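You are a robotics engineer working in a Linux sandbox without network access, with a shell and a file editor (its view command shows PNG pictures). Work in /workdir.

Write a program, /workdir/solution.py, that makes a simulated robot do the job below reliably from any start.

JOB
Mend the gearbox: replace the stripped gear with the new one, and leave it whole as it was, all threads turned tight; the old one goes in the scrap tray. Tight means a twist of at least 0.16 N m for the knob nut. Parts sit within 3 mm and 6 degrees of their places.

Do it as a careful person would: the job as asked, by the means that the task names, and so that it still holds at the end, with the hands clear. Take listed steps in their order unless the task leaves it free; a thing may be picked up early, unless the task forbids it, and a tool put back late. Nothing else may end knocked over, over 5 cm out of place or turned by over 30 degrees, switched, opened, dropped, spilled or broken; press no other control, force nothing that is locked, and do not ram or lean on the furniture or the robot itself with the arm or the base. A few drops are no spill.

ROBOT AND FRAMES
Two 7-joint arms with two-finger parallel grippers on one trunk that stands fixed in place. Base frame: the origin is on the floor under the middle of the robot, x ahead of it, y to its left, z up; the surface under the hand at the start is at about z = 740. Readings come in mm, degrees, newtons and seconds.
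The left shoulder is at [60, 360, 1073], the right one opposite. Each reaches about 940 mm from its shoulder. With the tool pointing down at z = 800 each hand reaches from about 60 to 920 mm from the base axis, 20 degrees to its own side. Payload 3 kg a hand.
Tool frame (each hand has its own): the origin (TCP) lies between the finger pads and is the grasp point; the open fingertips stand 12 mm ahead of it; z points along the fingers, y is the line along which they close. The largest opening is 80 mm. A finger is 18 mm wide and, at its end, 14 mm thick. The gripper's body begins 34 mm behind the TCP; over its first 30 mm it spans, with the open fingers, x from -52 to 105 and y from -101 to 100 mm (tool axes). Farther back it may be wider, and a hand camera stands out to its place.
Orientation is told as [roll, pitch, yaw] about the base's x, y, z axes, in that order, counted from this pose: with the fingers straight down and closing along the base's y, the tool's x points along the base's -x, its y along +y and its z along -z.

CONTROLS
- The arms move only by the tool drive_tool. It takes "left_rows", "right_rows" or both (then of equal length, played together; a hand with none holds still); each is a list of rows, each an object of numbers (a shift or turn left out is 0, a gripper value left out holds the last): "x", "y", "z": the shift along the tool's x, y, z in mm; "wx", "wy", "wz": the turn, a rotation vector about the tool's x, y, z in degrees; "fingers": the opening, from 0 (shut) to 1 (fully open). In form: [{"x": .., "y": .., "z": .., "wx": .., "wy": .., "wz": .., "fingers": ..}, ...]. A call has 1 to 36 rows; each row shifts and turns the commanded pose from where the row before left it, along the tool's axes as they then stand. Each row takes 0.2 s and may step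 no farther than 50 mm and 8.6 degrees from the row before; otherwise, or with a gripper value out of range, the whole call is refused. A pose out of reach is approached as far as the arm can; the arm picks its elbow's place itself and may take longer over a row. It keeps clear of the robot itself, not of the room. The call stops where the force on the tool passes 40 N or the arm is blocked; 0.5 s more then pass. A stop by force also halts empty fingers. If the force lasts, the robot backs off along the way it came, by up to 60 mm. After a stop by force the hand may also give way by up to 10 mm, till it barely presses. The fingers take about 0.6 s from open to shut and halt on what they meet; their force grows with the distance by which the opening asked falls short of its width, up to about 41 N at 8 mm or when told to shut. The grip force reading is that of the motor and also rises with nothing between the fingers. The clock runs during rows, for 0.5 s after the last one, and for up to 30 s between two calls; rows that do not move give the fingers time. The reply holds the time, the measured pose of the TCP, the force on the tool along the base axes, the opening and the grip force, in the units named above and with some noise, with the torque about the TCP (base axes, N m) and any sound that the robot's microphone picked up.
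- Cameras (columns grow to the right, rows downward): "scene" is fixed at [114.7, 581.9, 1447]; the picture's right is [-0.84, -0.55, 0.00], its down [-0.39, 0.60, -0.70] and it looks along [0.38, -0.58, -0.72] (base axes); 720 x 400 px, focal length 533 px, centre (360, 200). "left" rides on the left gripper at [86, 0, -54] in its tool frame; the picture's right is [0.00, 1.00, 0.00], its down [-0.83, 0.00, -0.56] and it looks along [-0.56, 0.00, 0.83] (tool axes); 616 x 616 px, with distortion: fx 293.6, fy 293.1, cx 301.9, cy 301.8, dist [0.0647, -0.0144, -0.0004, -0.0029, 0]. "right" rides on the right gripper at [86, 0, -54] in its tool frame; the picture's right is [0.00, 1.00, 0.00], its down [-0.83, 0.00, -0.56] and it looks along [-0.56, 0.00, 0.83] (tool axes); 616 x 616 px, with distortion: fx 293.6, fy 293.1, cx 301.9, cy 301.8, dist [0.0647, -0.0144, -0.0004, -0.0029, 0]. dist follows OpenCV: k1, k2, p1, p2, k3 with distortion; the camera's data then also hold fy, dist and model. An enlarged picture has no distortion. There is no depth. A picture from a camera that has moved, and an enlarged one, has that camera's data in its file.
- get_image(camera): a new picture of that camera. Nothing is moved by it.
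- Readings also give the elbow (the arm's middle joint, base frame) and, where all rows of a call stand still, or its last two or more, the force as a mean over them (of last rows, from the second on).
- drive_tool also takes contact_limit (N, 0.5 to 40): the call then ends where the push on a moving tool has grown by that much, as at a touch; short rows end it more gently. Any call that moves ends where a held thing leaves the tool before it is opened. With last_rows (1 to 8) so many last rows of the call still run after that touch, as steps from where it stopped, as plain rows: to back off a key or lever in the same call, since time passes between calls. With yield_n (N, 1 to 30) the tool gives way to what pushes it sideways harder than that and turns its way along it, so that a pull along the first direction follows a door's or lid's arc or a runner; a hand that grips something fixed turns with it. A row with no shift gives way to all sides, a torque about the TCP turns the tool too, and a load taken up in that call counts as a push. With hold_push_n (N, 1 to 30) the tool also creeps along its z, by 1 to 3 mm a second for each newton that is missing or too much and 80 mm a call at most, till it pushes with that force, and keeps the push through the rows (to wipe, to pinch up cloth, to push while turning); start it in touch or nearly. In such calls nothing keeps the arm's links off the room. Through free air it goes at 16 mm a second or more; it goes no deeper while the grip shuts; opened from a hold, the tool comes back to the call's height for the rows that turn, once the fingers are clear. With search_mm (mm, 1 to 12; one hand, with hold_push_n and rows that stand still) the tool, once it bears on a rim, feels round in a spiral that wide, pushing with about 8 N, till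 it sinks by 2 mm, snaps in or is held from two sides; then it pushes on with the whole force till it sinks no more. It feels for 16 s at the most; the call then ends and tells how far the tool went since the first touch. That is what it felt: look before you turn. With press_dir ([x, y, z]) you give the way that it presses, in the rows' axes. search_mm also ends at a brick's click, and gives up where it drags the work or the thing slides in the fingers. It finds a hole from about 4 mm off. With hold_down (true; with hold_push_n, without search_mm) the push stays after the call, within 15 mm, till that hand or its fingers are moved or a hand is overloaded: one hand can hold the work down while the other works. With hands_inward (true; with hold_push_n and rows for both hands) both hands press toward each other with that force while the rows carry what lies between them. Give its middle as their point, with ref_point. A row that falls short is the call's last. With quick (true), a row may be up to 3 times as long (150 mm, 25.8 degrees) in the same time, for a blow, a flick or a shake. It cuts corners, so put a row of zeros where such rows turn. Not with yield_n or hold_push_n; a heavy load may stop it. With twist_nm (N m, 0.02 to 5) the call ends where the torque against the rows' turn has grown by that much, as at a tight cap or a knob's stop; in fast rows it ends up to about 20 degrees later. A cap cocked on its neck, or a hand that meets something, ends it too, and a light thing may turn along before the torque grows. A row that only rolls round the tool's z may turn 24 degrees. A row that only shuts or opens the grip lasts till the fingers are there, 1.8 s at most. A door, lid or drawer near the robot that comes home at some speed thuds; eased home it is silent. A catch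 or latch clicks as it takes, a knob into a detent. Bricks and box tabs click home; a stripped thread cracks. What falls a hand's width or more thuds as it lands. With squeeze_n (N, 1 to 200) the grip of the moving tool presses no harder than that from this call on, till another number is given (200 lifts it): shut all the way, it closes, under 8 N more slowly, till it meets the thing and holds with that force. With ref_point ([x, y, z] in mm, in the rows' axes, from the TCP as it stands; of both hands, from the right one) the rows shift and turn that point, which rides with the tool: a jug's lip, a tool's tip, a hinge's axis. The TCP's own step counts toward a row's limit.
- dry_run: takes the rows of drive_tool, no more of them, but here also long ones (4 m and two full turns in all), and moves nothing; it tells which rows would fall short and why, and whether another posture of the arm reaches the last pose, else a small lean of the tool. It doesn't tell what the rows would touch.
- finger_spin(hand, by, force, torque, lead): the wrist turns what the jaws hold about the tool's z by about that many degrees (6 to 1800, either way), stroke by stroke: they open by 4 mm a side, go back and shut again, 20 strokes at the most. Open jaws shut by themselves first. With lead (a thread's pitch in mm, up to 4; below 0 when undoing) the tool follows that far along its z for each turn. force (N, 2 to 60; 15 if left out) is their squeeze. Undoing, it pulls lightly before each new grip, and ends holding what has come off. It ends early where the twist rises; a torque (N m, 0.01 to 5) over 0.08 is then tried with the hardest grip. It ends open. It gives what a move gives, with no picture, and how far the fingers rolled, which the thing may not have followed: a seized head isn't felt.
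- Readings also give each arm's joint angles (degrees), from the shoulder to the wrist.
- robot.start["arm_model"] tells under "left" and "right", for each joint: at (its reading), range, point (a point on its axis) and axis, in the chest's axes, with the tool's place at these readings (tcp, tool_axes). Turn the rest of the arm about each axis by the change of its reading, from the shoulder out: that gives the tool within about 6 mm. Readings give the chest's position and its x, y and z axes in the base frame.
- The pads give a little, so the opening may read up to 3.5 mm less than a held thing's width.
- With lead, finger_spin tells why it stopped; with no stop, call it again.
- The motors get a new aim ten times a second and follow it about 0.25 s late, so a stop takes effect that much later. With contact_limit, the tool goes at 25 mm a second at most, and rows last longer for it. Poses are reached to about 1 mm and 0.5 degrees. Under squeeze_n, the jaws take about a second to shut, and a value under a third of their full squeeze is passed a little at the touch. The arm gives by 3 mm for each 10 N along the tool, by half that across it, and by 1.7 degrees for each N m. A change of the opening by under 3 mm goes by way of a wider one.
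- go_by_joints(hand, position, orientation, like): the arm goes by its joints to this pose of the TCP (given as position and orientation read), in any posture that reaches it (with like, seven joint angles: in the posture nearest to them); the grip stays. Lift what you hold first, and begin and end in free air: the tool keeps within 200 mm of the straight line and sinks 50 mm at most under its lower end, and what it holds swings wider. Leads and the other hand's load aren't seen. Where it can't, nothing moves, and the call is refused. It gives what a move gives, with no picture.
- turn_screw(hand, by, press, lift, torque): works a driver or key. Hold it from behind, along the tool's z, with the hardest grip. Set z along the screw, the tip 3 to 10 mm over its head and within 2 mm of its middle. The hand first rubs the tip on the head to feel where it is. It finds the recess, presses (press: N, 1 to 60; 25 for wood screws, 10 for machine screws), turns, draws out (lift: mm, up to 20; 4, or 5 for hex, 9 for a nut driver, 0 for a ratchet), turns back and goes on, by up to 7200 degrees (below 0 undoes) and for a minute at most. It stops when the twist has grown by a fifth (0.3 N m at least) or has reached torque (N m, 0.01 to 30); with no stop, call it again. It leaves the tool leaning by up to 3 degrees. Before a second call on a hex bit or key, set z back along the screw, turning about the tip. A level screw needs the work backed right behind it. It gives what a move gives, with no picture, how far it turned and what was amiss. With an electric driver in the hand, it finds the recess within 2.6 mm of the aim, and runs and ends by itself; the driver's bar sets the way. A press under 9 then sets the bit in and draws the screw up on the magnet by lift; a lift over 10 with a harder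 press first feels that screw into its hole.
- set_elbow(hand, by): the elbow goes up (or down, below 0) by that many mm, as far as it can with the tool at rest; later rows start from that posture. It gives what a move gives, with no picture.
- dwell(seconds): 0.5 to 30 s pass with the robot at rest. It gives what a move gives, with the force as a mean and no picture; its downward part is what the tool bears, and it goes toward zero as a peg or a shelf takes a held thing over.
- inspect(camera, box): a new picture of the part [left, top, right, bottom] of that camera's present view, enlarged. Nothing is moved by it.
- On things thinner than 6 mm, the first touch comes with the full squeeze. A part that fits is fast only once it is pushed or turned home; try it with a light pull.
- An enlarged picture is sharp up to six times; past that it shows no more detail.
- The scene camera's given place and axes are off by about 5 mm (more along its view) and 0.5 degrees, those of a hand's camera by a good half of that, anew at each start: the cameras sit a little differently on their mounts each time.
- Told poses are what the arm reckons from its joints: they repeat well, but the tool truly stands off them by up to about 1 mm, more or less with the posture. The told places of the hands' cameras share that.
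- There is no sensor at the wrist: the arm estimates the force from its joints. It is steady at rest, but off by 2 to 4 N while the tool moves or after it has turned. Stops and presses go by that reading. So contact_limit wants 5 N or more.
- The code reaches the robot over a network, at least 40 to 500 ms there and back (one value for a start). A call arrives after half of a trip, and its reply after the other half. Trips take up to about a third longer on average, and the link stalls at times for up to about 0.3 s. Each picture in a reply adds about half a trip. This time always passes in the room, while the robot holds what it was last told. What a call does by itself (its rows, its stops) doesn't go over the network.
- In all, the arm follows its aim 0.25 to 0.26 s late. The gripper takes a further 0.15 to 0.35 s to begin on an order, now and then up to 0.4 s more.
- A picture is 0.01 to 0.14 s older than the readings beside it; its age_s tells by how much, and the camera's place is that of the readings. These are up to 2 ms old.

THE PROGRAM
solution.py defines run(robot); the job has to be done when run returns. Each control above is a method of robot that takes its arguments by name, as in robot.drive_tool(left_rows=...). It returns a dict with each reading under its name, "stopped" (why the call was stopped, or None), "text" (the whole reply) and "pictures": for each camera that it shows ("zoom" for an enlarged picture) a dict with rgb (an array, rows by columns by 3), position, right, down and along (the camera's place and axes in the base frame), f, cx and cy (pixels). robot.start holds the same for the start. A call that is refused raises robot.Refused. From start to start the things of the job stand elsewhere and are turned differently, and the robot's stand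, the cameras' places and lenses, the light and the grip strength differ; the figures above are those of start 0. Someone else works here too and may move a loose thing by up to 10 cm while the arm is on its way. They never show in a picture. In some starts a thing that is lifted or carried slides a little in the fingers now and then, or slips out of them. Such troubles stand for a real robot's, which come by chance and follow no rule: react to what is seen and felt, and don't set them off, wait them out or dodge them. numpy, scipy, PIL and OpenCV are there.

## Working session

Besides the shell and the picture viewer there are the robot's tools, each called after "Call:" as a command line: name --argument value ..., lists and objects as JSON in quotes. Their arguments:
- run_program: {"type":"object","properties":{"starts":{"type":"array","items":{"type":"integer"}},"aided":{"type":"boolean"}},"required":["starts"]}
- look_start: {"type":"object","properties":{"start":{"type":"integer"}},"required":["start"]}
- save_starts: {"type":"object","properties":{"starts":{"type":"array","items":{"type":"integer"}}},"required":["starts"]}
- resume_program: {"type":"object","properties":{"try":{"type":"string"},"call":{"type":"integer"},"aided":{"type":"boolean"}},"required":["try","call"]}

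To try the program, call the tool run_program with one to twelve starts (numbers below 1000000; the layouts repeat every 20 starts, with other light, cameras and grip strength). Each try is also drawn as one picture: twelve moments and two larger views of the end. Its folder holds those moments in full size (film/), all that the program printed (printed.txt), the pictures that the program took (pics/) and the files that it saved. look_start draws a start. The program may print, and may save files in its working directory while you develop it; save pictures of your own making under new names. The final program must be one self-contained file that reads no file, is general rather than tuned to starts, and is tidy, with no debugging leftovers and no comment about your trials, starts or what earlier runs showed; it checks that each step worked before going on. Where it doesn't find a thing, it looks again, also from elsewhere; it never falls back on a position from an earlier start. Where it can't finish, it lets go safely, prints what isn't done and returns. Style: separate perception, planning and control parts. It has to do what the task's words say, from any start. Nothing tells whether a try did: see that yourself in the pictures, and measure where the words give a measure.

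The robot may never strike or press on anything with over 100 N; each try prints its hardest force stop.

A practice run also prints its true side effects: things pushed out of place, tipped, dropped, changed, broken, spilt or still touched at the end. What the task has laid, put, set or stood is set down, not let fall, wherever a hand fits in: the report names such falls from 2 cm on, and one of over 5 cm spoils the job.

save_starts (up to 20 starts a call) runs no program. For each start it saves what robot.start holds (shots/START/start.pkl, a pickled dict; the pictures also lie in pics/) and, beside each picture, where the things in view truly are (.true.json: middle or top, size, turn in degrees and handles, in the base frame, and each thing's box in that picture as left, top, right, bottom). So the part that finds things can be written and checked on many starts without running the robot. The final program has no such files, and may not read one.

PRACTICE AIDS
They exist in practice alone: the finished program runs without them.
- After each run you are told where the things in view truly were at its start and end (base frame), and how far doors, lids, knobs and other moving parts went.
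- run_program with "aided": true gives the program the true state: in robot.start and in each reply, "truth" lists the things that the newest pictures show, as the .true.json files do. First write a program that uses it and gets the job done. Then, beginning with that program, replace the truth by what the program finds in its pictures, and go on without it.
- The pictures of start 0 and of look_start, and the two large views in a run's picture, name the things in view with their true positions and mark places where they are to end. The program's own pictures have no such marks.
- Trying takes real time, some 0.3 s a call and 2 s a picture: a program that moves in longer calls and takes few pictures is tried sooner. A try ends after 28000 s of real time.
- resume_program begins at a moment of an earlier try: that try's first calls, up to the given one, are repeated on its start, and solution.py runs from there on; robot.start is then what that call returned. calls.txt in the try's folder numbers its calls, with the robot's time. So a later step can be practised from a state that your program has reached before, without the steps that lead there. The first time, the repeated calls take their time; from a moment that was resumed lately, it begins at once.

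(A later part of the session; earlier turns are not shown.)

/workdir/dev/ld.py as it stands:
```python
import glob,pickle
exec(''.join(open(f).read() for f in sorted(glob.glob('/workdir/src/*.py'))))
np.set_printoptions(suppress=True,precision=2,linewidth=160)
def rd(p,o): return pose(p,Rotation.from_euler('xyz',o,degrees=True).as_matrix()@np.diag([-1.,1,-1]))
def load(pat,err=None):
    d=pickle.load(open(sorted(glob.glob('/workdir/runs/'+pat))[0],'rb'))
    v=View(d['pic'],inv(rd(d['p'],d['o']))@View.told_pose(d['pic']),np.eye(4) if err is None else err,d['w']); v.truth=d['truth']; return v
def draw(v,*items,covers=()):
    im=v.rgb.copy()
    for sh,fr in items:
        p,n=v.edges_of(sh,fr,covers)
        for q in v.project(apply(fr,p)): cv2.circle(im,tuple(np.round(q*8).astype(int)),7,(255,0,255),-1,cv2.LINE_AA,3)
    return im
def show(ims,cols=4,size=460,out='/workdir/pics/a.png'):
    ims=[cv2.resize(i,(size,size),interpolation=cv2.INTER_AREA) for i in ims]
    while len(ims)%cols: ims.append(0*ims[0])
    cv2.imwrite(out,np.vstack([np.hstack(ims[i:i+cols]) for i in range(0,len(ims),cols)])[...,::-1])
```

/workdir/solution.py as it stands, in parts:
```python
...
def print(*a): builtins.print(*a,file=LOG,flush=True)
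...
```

```bash
cd /workdir && cat dev/lib0.py; cat dev/kin.py; cat mont.py pk.py f.sh; nproc; free -g
```

```text
import numpy as np, cv2, pickle, time
np.set_printoptions(suppress=True,precision=2)
T0=time.time()
from scipy.spatial.transform import Rotation as Rot
R0=np.diag([-1.,1.,-1.])
def rot(rpy): return Rot.from_euler('xyz',rpy,degrees=True).as_matrix()@R0
class Arm:
    def __init__(s,robot,side):
        s.r=robot; s.side=side; s.take(robot.start); s.sync()
    def sync(s): s.cp=s.p.copy(); s.cR=s.R.copy()
    def take(s,rep):
        s.rep=rep
        if s.side+'_position' in rep:
            s.p=np.array(rep[s.side+'_position']); s.o=np.array(rep[s.side+'_orientation']); s.R=rot(s.o)
            s.f=np.array(rep[s.side+'_contact_force']); s.w=rep[s.side+'_gripper_width']; s.t=np.array(rep[s.side+'_ft_torque'])
        return rep
    def say(s,tag=''):
        r=s.rep
        print(tag,'t',r.get('time_s'),int(time.time()-T0),s.p,s.o,'F',s.f,'T',s.t,'w',s.w,'g',r.get(s.side+'_finger_force'),'j7',r.get(s.side+'_joint angles',[0])[-1],(r['stopped'] or '')[:110],[ (k,v) for k,v in r.items() if not k.startswith(('left','right','chest','stopped')) and k not in('text','pictures','truth','time_s','stopped','arm_model')])
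    def drive(s,rows,**k):
        return s.take(s.r.drive_tool(**{s.side+'_rows':rows},**k))
    def go(s,p,o=None,step=40,fingers=None,still=0,**k):
        R=s.cR if o is None else rot(o)
        d=np.array(p,float)-s.cp; rv=Rot.from_matrix(s.cR.T@R).as_rotvec(degrees=True)
        n=int(max(1,np.ceil(np.linalg.norm(d)/step),np.ceil(np.linalg.norm(rv)/8)))
        rows=[];C=s.cR
        for i in range(n):
            v=C.T@d/n; w=rv/n
            row=dict(zip(['x','y','z','wx','wy','wz'],map(float,[*v,*w])))
            if fingers is not None: row['fingers']=fingers/80
            rows.append(row); C=C@Rot.from_rotvec(w,degrees=True).as_matrix()
        r=s.drive(rows+[{'x':0}]*still,**k)
        s.cp=np.array(p,float); s.cR=R
        if r['stopped'] or 'hold_push_n' in k or np.linalg.norm(s.p-s.cp)>4: s.sync()
        elif not k and s.p[2]>845: s.cp+=.3*(s.p-s.cp); s.cR=s.cR@Rot.from_rotvec(.3*Rot.from_matrix(s.cR.T@s.R).as_rotvec()).as_matrix()
        return r
    def zoom(s,P,half,tag=''):
        c=s.R.T@(np.array(P,float)-s.p)-[86,0,-54]
        x,y,z=c[1],c@[-.827,0,-.562],c@[-.562,0,.827]
        u,v,h=302+293.5*x/z,302+293.5*y/z,min(max(293.5*half/z,20),300)
        u=np.clip(u,h,615-h);v=np.clip(v,h,615-h)
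        r=s.r.inspect(camera=s.side,box=[int(u-h),int(v-h),int(u+h),int(v+h)])
        global N; N+=1
        pickle.dump(dict(pic=r['pictures']['zoom'],p=s.p,o=s.o,w=s.w,truth=r.get('truth')),open(f'v{N:02d}_{tag}.pkl','wb'))
        return r
    def spin(s,**k):
        r=s.take(s.r.finger_spin(hand=s.side,**k)); s.sync(); s.say('spin'); return r
    def grip(s,w,n=1,**k):
        return s.drive([{'fingers':w/80}]*n,**k)
def truth(rep,name):
    return [t for t in rep['truth'] if t['name']==name and 'centre' in t]
N=0
def tr(rep,*names):
    print('   truth',[(t['name'],t['centre'],t['yaw'],t['tilt']) for n in names for t in truth(rep,n)])

import builtins
LOG=open('log.txt','w')
def print(*a): builtins.print(*a,file=LOG,flush=True)
def turn(L,deg):
    n=int(np.ceil(abs(deg)/23.9)) or 1
    L.drive([{'wz':deg/n}]*n); L.cR=L.cR@Rot.from_rotvec([0,0,deg],degrees=True).as_matrix()
def fine(L,p,o):
    L.go(p,o)
    for i in range(4):
        e=np.array(p)-L.p
        if np.linalg.norm(e[:2])<.3: break
        L.go(L.cp+e*[.7,.7,0])
import numpy as np,pickle
from scipy.spatial.transform import Rotation as Rot
S=pickle.load(open('/workdir/shots/0/start.pkl','rb'));M=S['arm_model']['left']
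def fk(q):
    R=np.eye(3);t=np.zeros(3);pts=[];ax=[]
    for a,p,q0,qq in zip(M['axis'],M['point'],M['at'],q):
        a=np.array(a);p=np.array(p);pts.append(R@p+t);ax.append(R@a)
        r=Rot.from_rotvec(a/np.linalg.norm(a)*np.radians(qq-q0)).as_matrix()
        t=R@(p-r@p)+t;R=R@r
    return R@M['tcp']+t+[0,0,1073],R@np.array(M['tool_axes']).T,np.array(pts)+[0,0,1073],np.array(ax)
import sys
from PIL import Image
out,cols,size=sys.argv[1],int(sys.argv[2]),int(sys.argv[3]); fs=sys.argv[4:]
ims=[Image.open(f).convert('RGB') for f in fs]
ims=[i.resize((size,int(size*i.height/i.width)),Image.LANCZOS) for i in ims]
h=max(i.height for i in ims)
M=Image.new('RGB',(size*cols,h*((len(ims)+cols-1)//cols)))
for j,i in enumerate(ims): M.paste(i,(j%cols*size,j//cols*h))
M.save(out)
import sys,pickle
from PIL import Image,ImageDraw
out,cols,size=sys.argv[1],int(sys.argv[2]),int(sys.argv[3]); fs=sys.argv[4:]
M=Image.new('RGB',(size*cols,size*((len(fs)+cols-1)//cols)))
for j,f in enumerate(fs):
    i=Image.fromarray(pickle.load(open(f,'rb'))['pic']['rgb']).resize((size,size),Image.LANCZOS)
    ImageDraw.Draw(i).text((3,3),f.split('/')[-1],fill=(255,255,0)); M.paste(i,(j%cols*size,j//cols*size))
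M.save(out)
sed -e "s/\[('stops so far', '\([0-9]*\).*/S\1/" -e 's/; the commanded pose now.*//' -e 's/  */ /g' -e 's/\[\]$//' -e 's/stopped in row/SR/' -e 's/(left hand): the force on the tool//' -e "s/'knob nut'/N/g" -e 's/\.0\([],]\)/\1/g' $1
2
               total        used        free      shared  buff/cache   available
Mem:               3           0           3           0           0           3
Swap:              0           0           0
```

```bash
cd /workdir && ls runs/005_start0 runs/005_start0/pics runs/005_start13 runs/004_start0 runs/008_start13 runs/006_start13| head -150; cat solution.py | tail -40; cat summ.py
```

```text
runs/004_start0:
calls.txt
film
film.png
pics
printed.txt
solution.py
v01_nutboard.pkl
v02_stud.pkl
v03_cover.pkl
v04_covergrip.pkl
v05_coverheld.pkl
v06_rails.pkl
v07_coverrails.pkl
v08_open.pkl
v09_open2.pkl
v10_openside.pkl
v11_openside2.pkl
v12_orange.pkl
v13_orangegrip.pkl
v14_orangeheld.pkl
v15_orangeboard.pkl
v16_old.pkl
v17_oldgrip.pkl
v18_oldheld.pkl
v19_tray.pkl
v20_tray.pkl

runs/005_start0:
calls.txt
film
film.png
pics
printed.txt
solution.py
v01_nut.pkl
v02_nutpull.pkl
v03_nutheld.pkl
v04_nut.pkl
v05_nutpull.pkl
v06_nutheld.pkl
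v07_bare.pkl
v08_bare2.pkl
v09_shaft.pkl
v10_bareside.pkl
v11_bareside2.pkl
v12_newtop.pkl
v13_new.pkl
v14_newheld.pkl
v15_above.pkl
v16_ins.pkl
v17_after.pkl
v18_or.pkl
v19_above.pkl
v20_ins.pkl
v21_ins.pkl
v22_ins.pkl
v23_after.pkl
v24_cov.pkl
v25_above.pkl
v26_ins.pkl
v27_ins.pkl
v28_after.pkl
v29_nutb.pkl
v30_onstud.pkl
v31_first.pkl
v32_rel.pkl
v33_rel.pkl
v34_tight.pkl
v35_nutb.pkl
v36_onstud.pkl
v37_first.pkl
v38_rel.pkl
v39_rel.pkl
v40_tight.pkl
v41_end.pkl

runs/005_start0/pics:
000_left.json
000_left.png
000_right.json
000_right.png
000_scene.json
000_scene.png
028_zoom.json
028_zoom.png
032_zoom.json
032_zoom.png
037_zoom.json
037_zoom.png
068_zoom.json
068_zoom.png
072_zoom.json
072_zoom.png
076_zoom.json
076_zoom.png
114_zoom.json
114_zoom.png
115_zoom.json
115_zoom.png
117_zoom.json
117_zoom.png
121_zoom.json
121_zoom.png
122_zoom.json
122_zoom.png
125_zoom.json
125_zoom.png
128_zoom.json
128_zoom.png
133_zoom.json
133_zoom.png
136_zoom.json
136_zoom.png
138_zoom.json
138_zoom.png
142_zoom.json
142_zoom.png
144_zoom.json
144_zoom.png
155_zoom.json
155_zoom.png
157_zoom.json
157_zoom.png
159_zoom.json
159_zoom.png
162_zoom.json
162_zoom.png
165_zoom.json
165_zoom.png
167_zoom.json
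167_zoom.png
178_zoom.json
178_zoom.png
180_zoom.json
180_zoom.png
182_zoom.json
182_zoom.png
186_zoom.json
186_zoom.png
188_zoom.json
188_zoom.png
198_zoom.json
198_zoom.png
201_zoom.json
201_zoom.png
206_zoom.json
206_zoom.png
221_zoom.json
221_zoom.png
        u,v,h=302+293.5*x/z,302+293.5*y/z,min(max(293.5*half/z,20),300)
        u=np.clip(u,h,615-h);v=np.clip(v,h,615-h)
        r=s.r.inspect(camera=s.side,box=[int(u-h),int(v-h),int(u+h),int(v+h)])
        global N; N+=1
        pickle.dump(dict(pic=r['pictures']['zoom'],p=s.p,o=s.o,w=s.w,truth=r.get('truth')),open(f'v{N:02d}_{tag}.pkl','wb'))
        return r
    def spin(s,**k):
        r=s.take(s.r.finger_spin(hand=s.side,**k)); s.sync(); s.say('spin'); return r
    def grip(s,w,n=1,**k):
        return s.drive([{'fingers':w/80}]*n,**k)
def truth(rep,name):
    return [t for t in rep['truth'] if t['name']==name and 'centre' in t]
N=0
def tr(rep,*names):
    print('   truth',[(t['name'],t['centre'],t['yaw'],t['tilt']) for n in names for t in truth(rep,n)])

import builtins
LOG=open('log.txt','w')
def print(*a): builtins.print(*a,file=LOG,flush=True)
def turn(L,deg):
    n=int(np.ceil(abs(deg)/23.9)) or 1
    L.drive([{'wz':deg/n}]*n); L.cR=L.cR@Rot.from_rotvec([0,0,deg],degrees=True).as_matrix()
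def fine(L,p,o):
    L.go(p,o)
    for i in range(4):
        e=np.array(p)-L.p
        if np.linalg.norm(e[:2])<.3: break
        L.go(L.cp+e*[.7,.7,0])
def run(robot):
    L=Arm(robot,'left'); R=Arm(robot,'right'); R.go([400,-480,1080])
    gx,gy,_=truth(robot.start,'gearbox base')[0]['centre']
    L.go([gx-60,gy+140,960],[0,0,0],fingers=50)
    plan={513:[(-90,0,e+13) for e in (16,22,28,34,42,50)]+[(-90,dx,e+13) for dx in(-60,60) for e in(28,36,48)],
          563:[(-180,-e-13,0) for e in (16,24,32,40,50,62,75,95,105,115)],
          463:[(0,0,e+13) for e in (70,85,95,101,107)]+[(-180,-92,e+13) for e in (16,24,32)]}[int(gx)]
    for yaw,dx,dy in plan:
        L.go([gx+dx,gy+80+dy,860],[0,0,yaw*.999]); L.go([gx+dx,gy+80+dy,812])
        r=L.go([gx+dx,gy+80+dy,768],step=2.5,contact_limit=6)
        builtins.print(yaw,dx,dy,'behind TCP',round(832-L.p[2],1),bool(r['stopped']))
        L.go([gx+dx,gy+80+dy,860])
import json,pickle,glob
import numpy as np
from PIL import Image
for i in range(20):
    th={}
    for c in ['scene','left','right']:
        for t in json.load(open(f'shots/{i}/pics/000_{c}.true.json'))['things']:
            if 'centre' in t: th[(t['name'],tuple(t['centre']))]=t
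    s=pickle.load(open(f'shots/{i}/start.pkl','rb'))
    print('==',i,s['left_position'],s['left_orientation'],s['right_position'],s['right_orientation'],s['chest position'],s['pictures']['scene']['position'])
    for k,t in sorted(th.items()):
        if 'cup' in k[0] or 'contr' in k[0]: continue
        if i>3 and k[0] in('blue gear','orange gear','gearbox cover','knob nut'): continue
        print('  ',t['name'],t['centre'],t['size'] if i<4 else '',t['yaw'],t['tilt'] or '',end=';')
    print()
ims=[Image.open(f'shots/{i}/pics/000_scene.png') for i in range(20)]
for k in range(2):
    M=Image.new('RGB',(720*3,400*4))
    for j,im in enumerate(ims[k*12:k*12+12]): M.paste(im,(j%3*720,j//3*400))
    M.save(f'pics/m{k}.png')
```

View /workdir/start0/pics/000_scene.png

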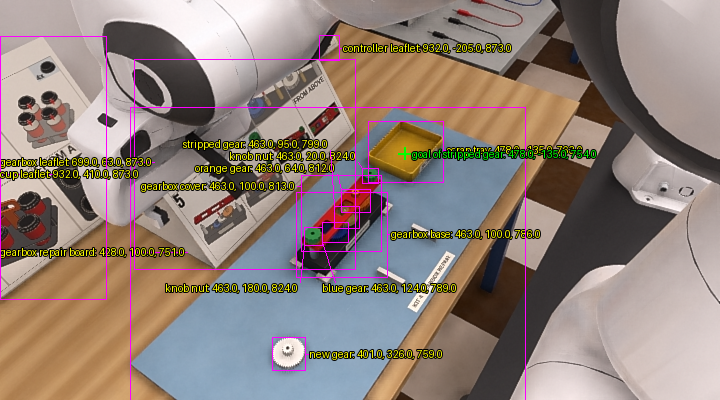

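```bash
cd /workdir && cat > dev/lay.py <<'E'
import json,pickle
import numpy as np
def things(i):
    th={}
    for c in ['scene','left','right']:
        for t in json.load(open(f'/workdir/shots/{i}/pics/000_{c}.true.json'))['things']:
            if 'centre' in t: th[t['name']]=t
    return th
if __name__=='__main__':
  for i in range(40):
    th=things(i); s=pickle.load(open(f'/workdir/shots/{i}/start.pkl','rb'))
    g=np.array(th['gearbox base']['centre'])
    f=lambda n:(tuple(int(v) for v in (np.array(th[n]['centre'])-g)[:2]),int(th[n]['yaw'])) if n in th else None
    print(i,g[:2],'L',[int(v) for v in s['left_position']],int(s['left_orientation'][2]),'R',[int(v) for v in s['right_position']],'new',f('new gear'),'tray',f('scrap tray'),'leaf',f('gearbox leaflet'),'chest',[int(v) for v in s['chest position']])
E
python dev/lay.py | head -24; sed -n '/^def run/,$p' runs/005_start0/solution.py | head -5;  awk '/^def fine/{f=1} f' runs/005_start0/solution.py | tail -n +7
```

```text
0 [463. 100.] L [523, 320, 1007] 0 R [577, -171, 1074] new ((-62, 226), -96) tray ((15, -235), -90) leaf ((236, -37), -89) chest [0, 0, 1072]
1 [513. 100.] L [502, 334, 1071] 0 R [512, -153, 1083] new ((-28, 224), -132) tray ((0, -171), -8) leaf ((251, -15), -92) chest [0, 0, 1073]
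2 [463. 100.] L [582, 373, 1048] 0 R [647, -211, 1089] new ((3, 207), 30) tray ((15, -235), -90) leaf ((241, 5), -93) chest [0, 0, 1073]
3 [463. 100.] L [480, 274, 1103] 0 R [543, -90, 1029] new ((-85, 114), 122) tray ((15, -235), -90) leaf ((242, -28), -87) chest [0, 0, 1072]
4 [463. 150.] L [455, 288, 1097] 0 R [408, -44, 1101] new ((6, 209), 168) tray ((15, -235), -90) leaf ((242, -74), -94) chest [0, 0, 1073]
5 [463. 100.] L [538, 366, 1050] 0 R [657, -169, 1096] new ((104, 105), -145) tray ((15, -235), -90) leaf ((254, 27), -92) chest [0, 0, 1073]
6 [463. 100.] L [551, 379, 1088] 0 R [553, -177, 1102] new ((74, -119), 116) tray ((15, -235), -90) leaf ((229, -28), -90) chest [0, 0, 1073]
7 [463. 200.] L [419, 388, 1095] 0 R [409, -37, 1083] new ((-15, 129), -81) tray ((15, -235), -90) leaf ((240, -86), -91) chest [0, 0, 1073]
8 [563.  50.] L [500, 280, 1087] 0 R [580, -212, 1013] new ((76, -7), -117) tray ((15, -235), -90) leaf ((251, -96), -88) chest [0, 0, 1072]
9 [463. 100.] L [600, 315, 1080] 0 R [518, -181, 1084] new ((-18, 129), 95) tray ((15, -235), -90) leaf ((243, 75), -91) chest [0, 0, 1073]
10 [513. 200.] L [489, 492, 1024] 0 R [520, -82, 1012] new ((19, 253), 45) tray ((53, -159), -1) leaf ((246, 46), -93) chest [0, 0, 1073]
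11 [563. 100.] L [495, 246, 1091] 0 R [560, -124, 1080] new ((52, 195), -132) tray ((15, -235), -90) leaf ((242, 25), -87) chest [0, 0, 1073]
12 [463. 100.] L [592, 349, 1051] 0 R [567, -132, 1053] new ((95, -22), -121) tray ((-6, -171), -12) leaf ((253, -17), -92) chest [0, 0, 1073]
13 [513. 100.] L [612, 315, 1036] 0 R [606, -168, 1050] new ((3, 250), 123) tray ((15, -235), -90) leaf ((246, -32), -90) chest [0, 0, 1072]
14 [563.   0.] L [475, 206, 1037] 0 R [550, -220, 1031] new ((-19, 216), -45) tray ((15, -235), -90) leaf ((244, 6), -91) chest [0, 0, 1073]
15 [563. 150.] L [479, 275, 1034] 0 R [404, -69, 1098] new ((-64, 200), -153) tray ((15, -235), -90) leaf ((250, -14), -90) chest [0, 0, 1072]
16 [513.   0.] L [668, 195, 1005] 0 R [549, -209, 1002] new ((37, 216), -108) tray ((15, -235), -90) leaf ((231, 116), -89) chest [0, 0, 1072]
17 [463. 100.] L [538, 339, 1012] 0 R [520, -156, 1027] new ((90, -10), -77) tray ((15, -235), -90) leaf ((244, 34), -88) chest [0, 0, 1073]
18 [513.  50.] L [551, 316, 1051] 0 R [555, -195, 1091] new ((-99, 156), -153) tray ((17, -178), 101) leaf ((243, -35), -92) chest [0, 0, 1073]
19 [513.  50.] L [542, 225, 1034] 0 R [621, -189, 1003] new ((63, 176), 60) tray ((15, -235), -90) leaf ((244, 68), -89) chest [0, 0, 1073]
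20 [463. 100.] L [447, 327, 1075] 0 R [405, -65, 1106] new ((-62, 226), -96) tray ((15, -235), -90) leaf ((236, -37), -89) chest [0, 0, 1073]
21 [513. 100.] L [480, 368, 1101] 0 R [546, -94, 1025] new ((-28, 224), -132) tray ((0, -171), -8) leaf ((251, -15), -92) chest [0, 0, 1073]
22 [463. 100.] L [510, 310, 1067] 0 R [499, -163, 1065] new ((3, 207), 30) tray ((15, -235), -90) leaf ((241, 5), -93) chest [0, 0, 1072]
23 [463. 100.] L [429, 285, 1072] 0 R [499, -130, 1015] new ((-85, 114), 122) tray ((15, -235), -90) leaf ((242, -28), -87) chest [0, 0, 1072]
def run(robot):
    L=Arm(robot,'left'); R=Arm(robot,'right')
    S=robot.start
    gx,gy,_=truth(S,'gearbox base')[0]['centre']; tray=truth(S,'scrap tray')[0]['centre']; new=truth(S,'new gear')[0]['centre']
    R.go([400,-480,1080]); R.say('R')
def run(robot):
    L=Arm(robot,'left'); R=Arm(robot,'right')
    S=robot.start
    gx,gy,_=truth(S,'gearbox base')[0]['centre']; tray=truth(S,'scrap tray')[0]['centre']; new=truth(S,'new gear')[0]['centre']
    R.go([400,-480,1080]); R.say('R')
    Y=[0,0,-90]
    L.go([gx-20,gy+80,1000],[0,0,0])
    parks=[[gx-150,gy+140],[gx-110,gy-140]]
    for dy,pk in zip((80,-80),parks):
        L.go([gx,gy+dy,880],[0,0,0],fingers=45); to_j7(L,-195); L.say('pre')
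        L.go([gx,gy+dy,830],step=15); L.say('at')
        for i in range(7): stroke(L,-300,1,grip=18 if i==0 else 21)
        tr(L.zoom([gx,gy+dy,830],25,'nut'),'knob nut')
        for i in range(3):
            stroke(L,-300,1,back=False)
            z=L.cp[2]; L.go(L.cp+[0,0,3],step=1.5); L.say('pull'); tr(L.zoom([gx,gy+dy,835],25,'nutpull'),'knob nut')
            if L.p[2]-z>2.2 and abs(L.f[2])<5: break
            L.go(L.cp-[0,0,3]); L.grip(36); turn(L,300)
        L.go([gx,gy+dy,860]); turn(L,(L.o[2]+90)%360); L.go([*pk,860],Y); L.zoom(L.p,25,'nutheld'); L.go([*pk,770]); L.go([*pk,758],step=2,contact_limit=5); L.say('down')
        L.grip(45); L.go([*pk,880])
    L.go([gx,gy,880],Y,fingers=60); L.go([gx,gy,823],step=20); L.grip(0,squeeze_n=30)
    L.go([gx,gy,850],step=5,contact_limit=15); L.say('lift')
    L.go([gx-115,gy,850]); L.go([gx-115,gy,780]); L.go([gx-115,gy,765],step=2,contact_limit=5); L.grip(60); L.go([gx-115,gy,860],Y)
    L.go([gx,gy-36,860],Y,fingers=65); L.go([gx,gy-36,813],step=20); L.grip(0,squeeze_n=20); L.go([gx,gy-36,850],step=5,contact_limit=15)
    op=[gx-140,gy+220]
    L.go([*op,860]); L.go([*op,770]); L.go([*op,755],step=2,contact_limit=5); L.grip(65); L.go([*op,860],Y)
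    L.go([gx,gy-5,860]); L.go([gx,gy-5,803],step=20); L.grip(0); L.go([gx,gy-5,850],step=5,contact_limit=15)
    L.go([*tray[:2],850]); L.go([*tray[:2],775]); L.go([*tray[:2],760],step=2,contact_limit=5); L.say('down'); L.grip(55); L.go([*tray[:2],870],Y)
    L.go([gx,gy-50,870],fingers=80); L.zoom([gx,gy,800],100,'bare'); L.zoom([gx,gy,800],45,'bare2')
    L.go([gx,gy-5,850]); L.zoom([gx,gy-5,800],25,'shaft')
    L.go([gx-45,gy,860],[0,0,0]); L.go([gx-53,gy,815],[0,-10,0]); L.zoom([gx,gy,800],100,'bareside'); L.zoom([gx,gy-10,800],40,'bareside2')
    L.go([gx-53,gy,880],[0,0,0])
    L.go([new[0],new[1]-60,860],Y); r=L.zoom(new,26,'newtop'); new=truth(r,'new gear')[0]['centre']
    L.go([*new[:2],860]); L.go([*new[:2],810],fingers=60); L.zoom(new,30,'new'); L.go([*new[:2],763.5],step=20); L.grip(0); L.say('grip')
    L.go([*new[:2],860]); L.zoom(L.p,30,'newheld')
    def insert(name,y,seat,above):
        fine(L,[gx,y,above],Y); L.say('above'); tr(L.zoom(L.p-[0,0,10],35,'above'),name,'blue gear','new gear')
        L.go([*L.cp[:2],seat-3],step=2,contact_limit=6); L.say('ins'); tr(L.zoom(L.p-[0,0,10],35,'ins'),name,'blue gear','new gear')
        if L.p[2]>seat+11:
            r=L.drive([{'x':0}]*3,hold_push_n=6,search_mm=3); L.sync(); L.say('search'); tr(L.zoom(L.p-[0,0,10],35,'ins'),name,'blue gear','new gear')
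        if L.p[2]>seat+1.5:
            r=L.drive([{'wz':2}]*4+[{'wz':-2}]*8+[{'wz':2}]*4,hold_push_n=4); L.sync(); L.say('wiggle'); tr(L.zoom(L.p-[0,0,10],35,'ins'),name,'blue gear','new gear')
        L.grip(62); L.go([gx,y,865],Y); tr(L.zoom([gx,y,seat],40,'after'),name)
    L.go([gx,gy-5,860]); insert('new gear',gy-5,803.5,828)
    L.go([*op,860]); r=L.zoom([*op,760],30,'or'); op=truth(r,'orange gear')[0]['centre'][:2]
    L.go([*op,860]);L.go([*op,763.5],step=25); L.grip(0); L.go([*op,860]); L.go([gx,gy-36,860]); insert('orange gear',gy-36,813.5,838)
    L.go([gx-115,gy,860]); r=L.zoom([gx-115,gy,760],90,'cov'); c=truth(r,'gearbox cover')[0]; tr(r,'gearbox cover')
    L.go([*c['centre'][:2],860],[0,0,c['yaw']]); L.go([*c['centre'][:2],774],step=25); L.grip(0,squeeze_n=30); L.go([*c['centre'][:2],850]); L.go([gx,gy,850],Y); insert('gearbox cover',gy,823,841)
    for dy,pk in zip((80,-80),parks):
        L.go([*pk,865],Y,fingers=45); r=L.zoom([*pk,760],40,'nutb'); pk=min((t['centre'] for t in truth(r,'knob nut')),key=lambda c:np.hypot(c[0]-pk[0],c[1]-pk[1]))[:2]
        L.go([*pk,865]); L.go([*pk,764],step=25); L.grip(21,squeeze_n=200); L.go([*pk,865]); L.go([gx,gy+dy,865]); to_j7(L,-195)
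        fine(L,[gx,gy+dy,841],None); L.say('above'); L.go([*L.cp[:2],830],step=1,contact_limit=5); L.say('on stud'); tr(L.zoom(L.p-[0,0,5],25,'onstud'),'knob nut')
        L.drive([{'wz':15}]*20,hold_push_n=4); L.sync(); L.say('first'); tr(L.zoom(L.p-[0,0,5],25,'first'),'knob nut')
        L.go(L.cp+[0,0,2],step=1); L.say('pull'); L.go(L.cp-[0,0,2],step=1); L.say('back')
        L.grip(36); turn(L,-300); tr(L.zoom(L.p-[0,0,5],25,'rel'),'knob nut')
        for i in range(6):
            if stroke(L,300,1,twist_nm=0.5)['stopped']: break
        tr(L.zoom(L.p-[0,0,5],25,'rel'),'knob nut')
        r=L.spin(by=900,lead=1,torque=0.25,force=15); print(r['text'][-300:]); tr(L.zoom(L.p-[0,0,5],25,'tight'),'knob nut')
        to_j7(L,0); L.grip(0); L.drive([{'x':0}]*2); L.say('base')
        for i in range(6 if dy>0 else 14):
            L.drive([{'wz':0.5 if i<6 else 2}]); L.say('tw')
        L.grip(45); L.say('open'); L.sync(); L.go([gx,gy+dy,870])
    L.go([gx,gy,900],Y); tr(L.zoom([gx,gy,820],100,'end'),'knob nut','gearbox cover','new gear','orange gear')
```

```bash
cd /workdir && python pk.py pics/a.png 5 380 runs/005_start0/v{01,02,03,07,09,10,12,13,14,15,16,19,24,25,28,29,30,34,41}_*.pkl runs/004_start0/v07*.pkl
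```

```text
(no output)
```

View /workdir/pics/a.png

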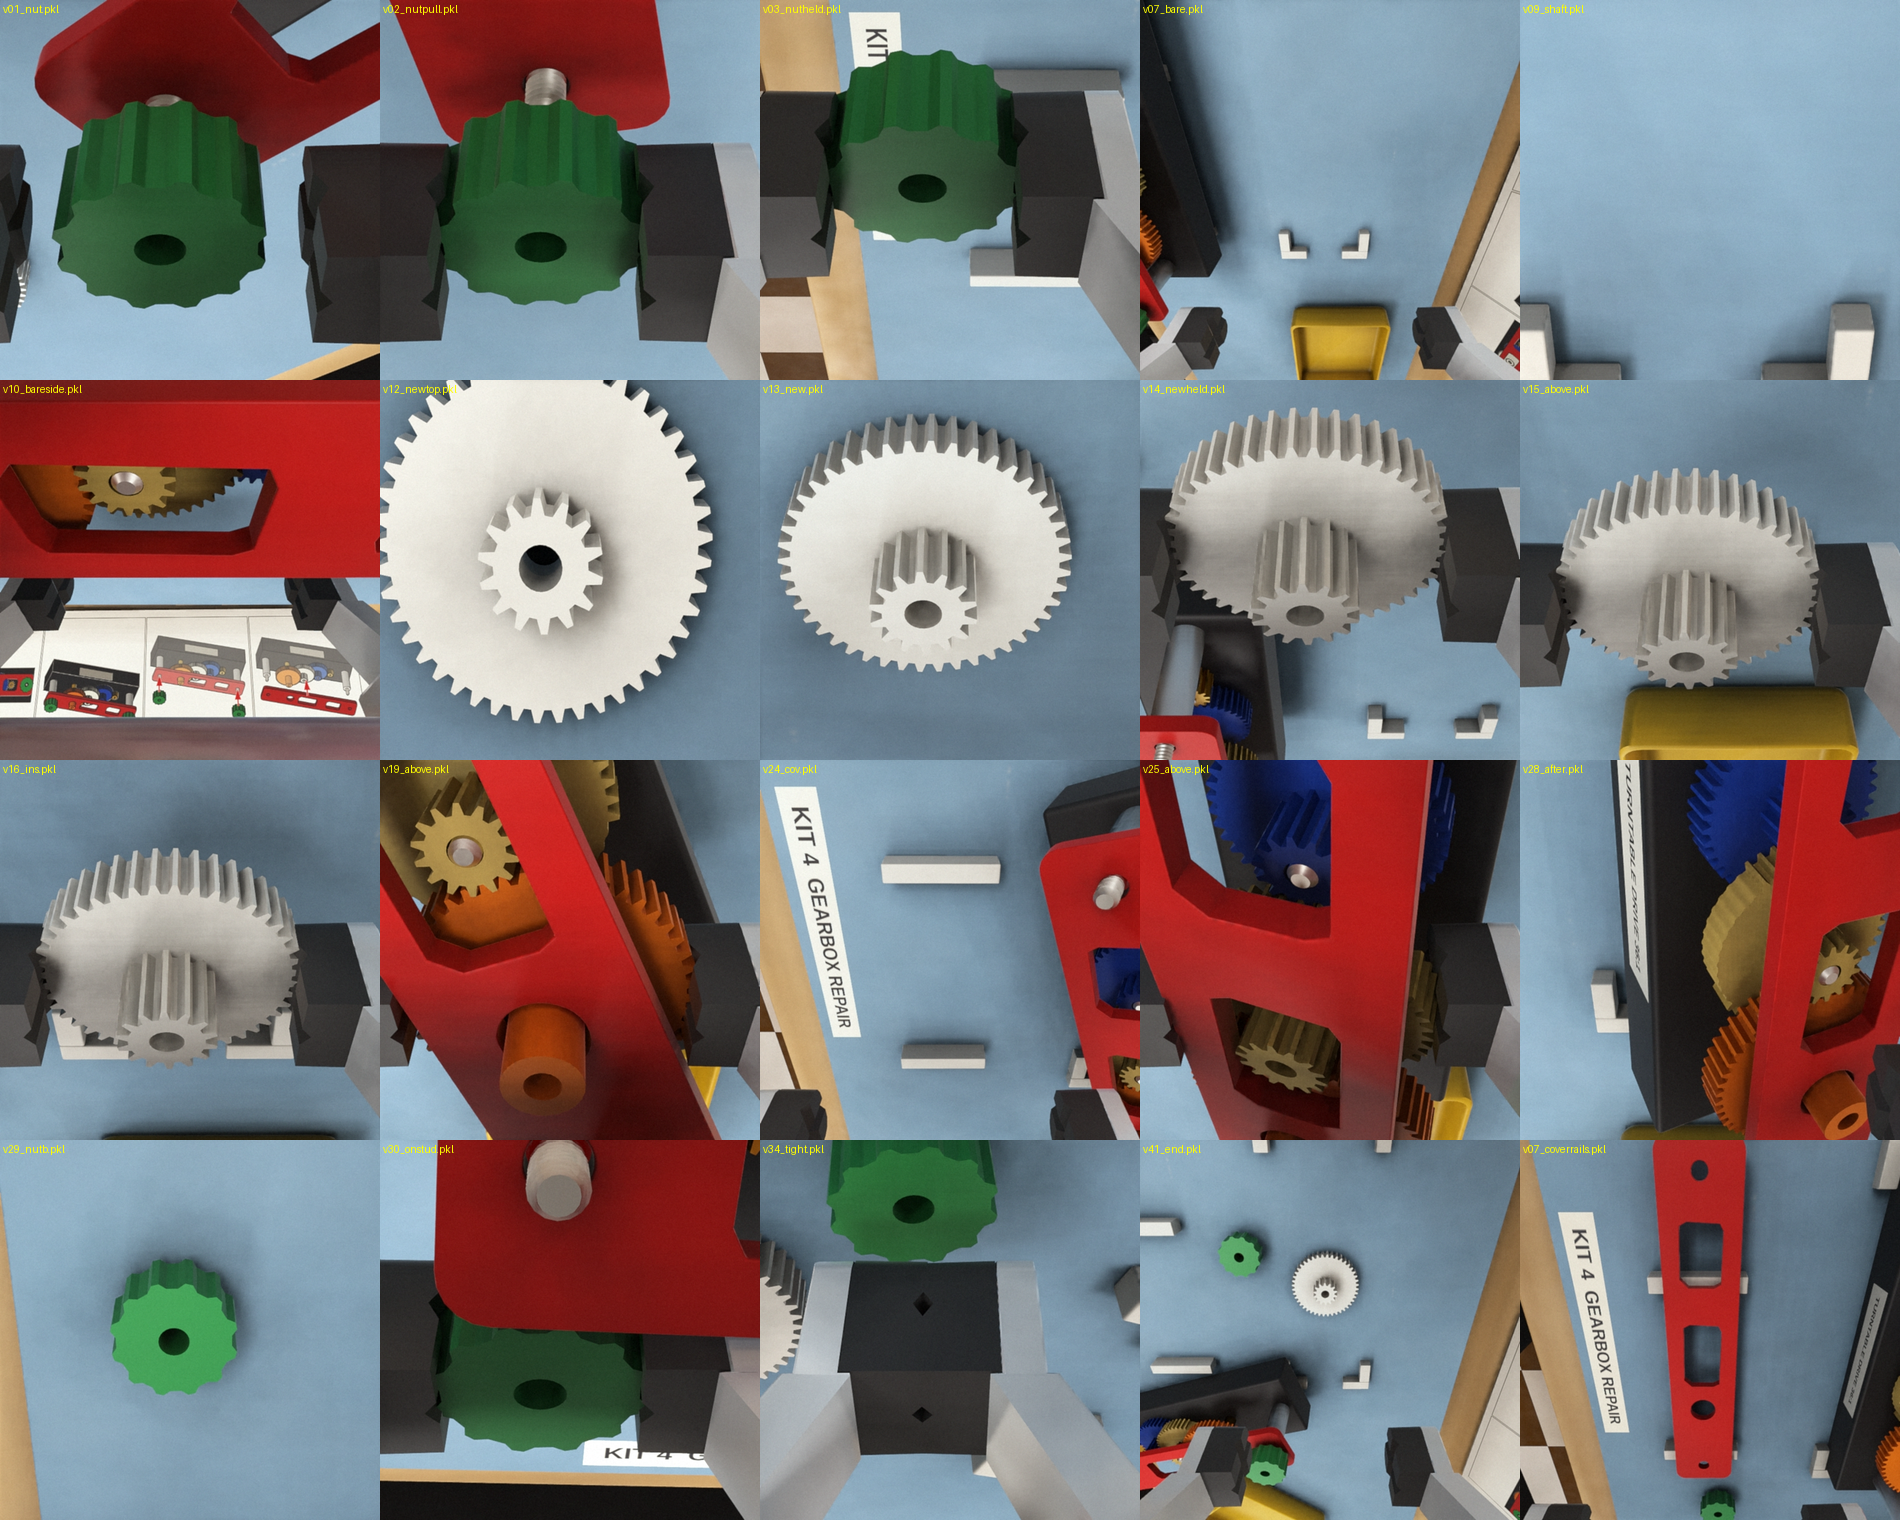

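```bash
cd /workdir && ls runs/005_start13/*.pkl runs/006_start13/*.pkl | xargs -n1 basename | tr '\n' ' '; python pk.py pics/a.png 4 380 runs/005_start13/v*_{bare,bare2,shaft,bareside,cov,end}.pkl runs/004_start0/v{03,04,05,08,12,19}_*.pkl; cat dev/t4.py dev/t5.py | head -80; python -c "
import pickle
s=pickle.load(open('shots/0/start.pkl','rb'));print(s.keys());p=s['pictures']['left'];print({k:v for k,v in p.items() if k!='rgb'})"
```

```text
v01_nut.pkl v02_nutpull.pkl v03_nutheld.pkl v04_nut.pkl v05_nutpull.pkl v06_nutpull.pkl v07_nutpull.pkl v08_nutheld.pkl v09_bare.pkl v10_bare2.pkl v11_shaft.pkl v12_bareside.pkl v13_bareside2.pkl v14_newtop.pkl v15_new.pkl v16_newheld.pkl v17_above.pkl v18_ins.pkl v19_ins.pkl v20_ins.pkl v21_after.pkl v22_or.pkl v23_above.pkl v24_ins.pkl v25_after.pkl v26_cov.pkl v27_above.pkl v28_ins.pkl v29_after.pkl v30_nutb.pkl v31_onstud.pkl v32_first.pkl v33_rel.pkl v34_rel.pkl v35_tight.pkl v36_nutb.pkl v37_onstud.pkl v38_first.pkl v39_rel.pkl v40_rel.pkl v41_tight.pkl v42_end.pkl v01_new.pkl v02_newheld.pkl v03_ins.pkl v04_ins.pkl v05_ins.pkl v06_ins.pkl v07_ins.pkl v08_ins.pkl v09_ins.pkl v10_after.pkl v11_or.pkl v12_orangeheld.pkl v13_ins.pkl v14_ins.pkl v15_ins.pkl v16_ins.pkl v17_after.pkl v18_cov.pkl v19_coverheld.pkl v20_ins.pkl v21_ins.pkl v22_ins.pkl v23_ins.pkl v24_ins.pkl v25_after.pkl v26_nutb.pkl v27_nutheld.pkl v28_onstud.pkl v29_first.pkl v30_rel.pkl v31_rel.pkl v32_tw.pkl v33_tw.pkl v34_tw.pkl v35_tw.pkl v36_tw.pkl v37_tw.pkl v38_tw.pkl v39_tw.pkl v40_tw.pkl v41_tw.pkl exec(open('/workdir/dev/ld.py').read())
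BLUE=Shape([(0,8,toothed(40,21,19.1,.25,.65)),(8,19,toothed(14,8,6.1,.25,.65),circle(2.75))],.5)
for s,c in [('_shaft',[512.6,101.8,747.3]),('bareside2',[512.2,98.6,747.3]),('_bare',[512.6,101.8,747.3]),('_bare2',[512.6,101.8,747.3])]:
    v=load('005_start13/*'+s+'.pkl')
    f=search(BLUE,spun(level_pose(np.array(c)+[0,24,30],-91),6,5),flat_shifts(3,.5),.5,[v],LEVEL); print(s,f.pose[:3,3],round(yaw_of(f.pose),1),round(f.score,2))
    o=f.pose[:3,3]-[0,24,30]
    for name,x,z,pr in [('sl1',5,40,[(-1,0,circle(4))]),('sl2',36,50,[(-1,0,circle(4))]),('tip1',5,59.5,[(-1,0,circle(1.5)),(-9,-1,circle(2.5))]),('tip2',36,66.5,[(-1,0,circle(1.5)),(-9,-1,circle(2.5))]),('post',80,61,[(-1,0,circle(7))])]:
        sh=Shape(pr,.3); k=sh.points[:,2]>-(1.5 if 'tip' in name else .5); sh.points,sh.tangents,sh.probes=sh.points[k],sh.tangents[k],sh.probes[k]
        g=search(sh,[level_pose(o+[0,-x,z],-90)],flat_shifts(2,.25),.25,[v],(0,1)); print('   ',name,g.pose[:3,3]-o-[0,-x,z],round(g.score,2),end='')
    print()
    for top in (26,27,28,29):
        sh=Shape([(0,top,rounded_box(184,58,2))],1); g=refine(sh,level_pose(o,-90),[v],FLAT); print('   top',top,g.pose[:2,3]-o[:2],round(g.score,2),end='')
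    print()
import numpy as np,cv2,pickle,json
np.set_printoptions(suppress=True,precision=2,linewidth=160)
D={}
ims=[]
for i in range(40):
    s=pickle.load(open(f'shots/{i}/start.pkl','rb'))
    for c in('left','right'):
        p=s['pictures'][c]; T=json.load(open(f'shots/{i}/pics/000_{c}.true.json'))['things']
        def col(P):
            d=np.array(P)-p['position']; L=np.stack([d@p['right'],d@p['down'],d@p['along']],-1)
            u=cv2.projectPoints(L,np.zeros(3),np.zeros(3),np.array([[p['f'],0,p['cx']],[0,p['fy'],p['cy']],[0,0,1]]),np.array(p['dist']))[0][:,0].round().astype(int)
            ok=((u>2)&(u<[613,380])).all(1)
            return np.median(p['rgb'][u[ok,1],u[ok,0]],0) if ok.sum()>min(.7*len(u),20) else None
        a=np.linspace(0,6.28,20); ring=lambda r:np.stack([r*np.cos(a),r*np.sin(a),0*a],-1)
        b=[t for t in T if 'board' in t['name']]
        if not b: continue
        B=col(np.array(b[0]['centre'])+np.random.uniform(-1,1,(900,3))*[140,350,0])
        if B is None: continue
        D.setdefault('board',[]).append((B,B,i))
        if c=='left': ims.append((B.sum(),p['rgb']))
        for t in T:
            k={'new gear':ring(14),'knob nut':ring(7)+[0,0,8],'scrap tray':ring(25)-[0,0,9],'gearbox cover':np.array([[0,y,3] for y in(22,24,26,28,-50,-52,-54)])}.get(t['name'])
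            if k is None or 'centre' not in t: continue
            C=col(np.array(t['centre'])+k)
            if C is not None: D.setdefault(t['name'],[]).append((C,B,i))
for k,v in D.items():
    C=np.array([x[0] for x in v]);B=np.array([x[1] for x in v])
    for lab,X in(('raw',C),('wb',C/B*[105,135,160])):
        h=cv2.cvtColor((X/255).astype('f')[None],cv2.COLOR_RGB2HSV)[0]
        if 'cover' in k: h[:,0]=(h[:,0]+180)%360-180
        print(k,lab,len(C),'H',np.percentile(h[:,0],[0,10,50,90,100]).round(),'S',np.percentile(h[:,1],[0,10,50,90,100]),'V',np.percentile(h[:,2],[0,50,100]))
print([(round(pickle.load(open(f'shots/{i}/start.pkl','rb'))['pictures']['left']['f'])) for i in range(40)])
dict_keys(['stopped', 'text', 'time_s', 'left_position', 'left_orientation', 'left_contact_force', 'left_ft_torque', 'left_gripper_width', 'left_finger_force', 'left_joint angles', 'left_elbow', 'right_position', 'right_orientation', 'right_contact_force', 'right_ft_torque', 'right_gripper_width', 'right_finger_force', 'right_joint angles', 'right_elbow', 'chest position', 'chest axes', 'pictures', 'arm_model'])
{'position': array([ 437.6,  320.1, 1060.2]), 'right': array([0.0015, 1.    , 0.001 ]), 'down': array([ 0.8269, -0.0018,  0.5625]), 'along': array([ 0.5625, -0.    , -0.8269]), 'f': 293.6, 'cx': 301.9, 'cy': 301.8, 'fy': 293.1, 'dist': array([ 0.0647, -0.0144, -0.0004, -0.0029,  0.    ]), 'model': 'radial', 'age_s': 0.032}
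```

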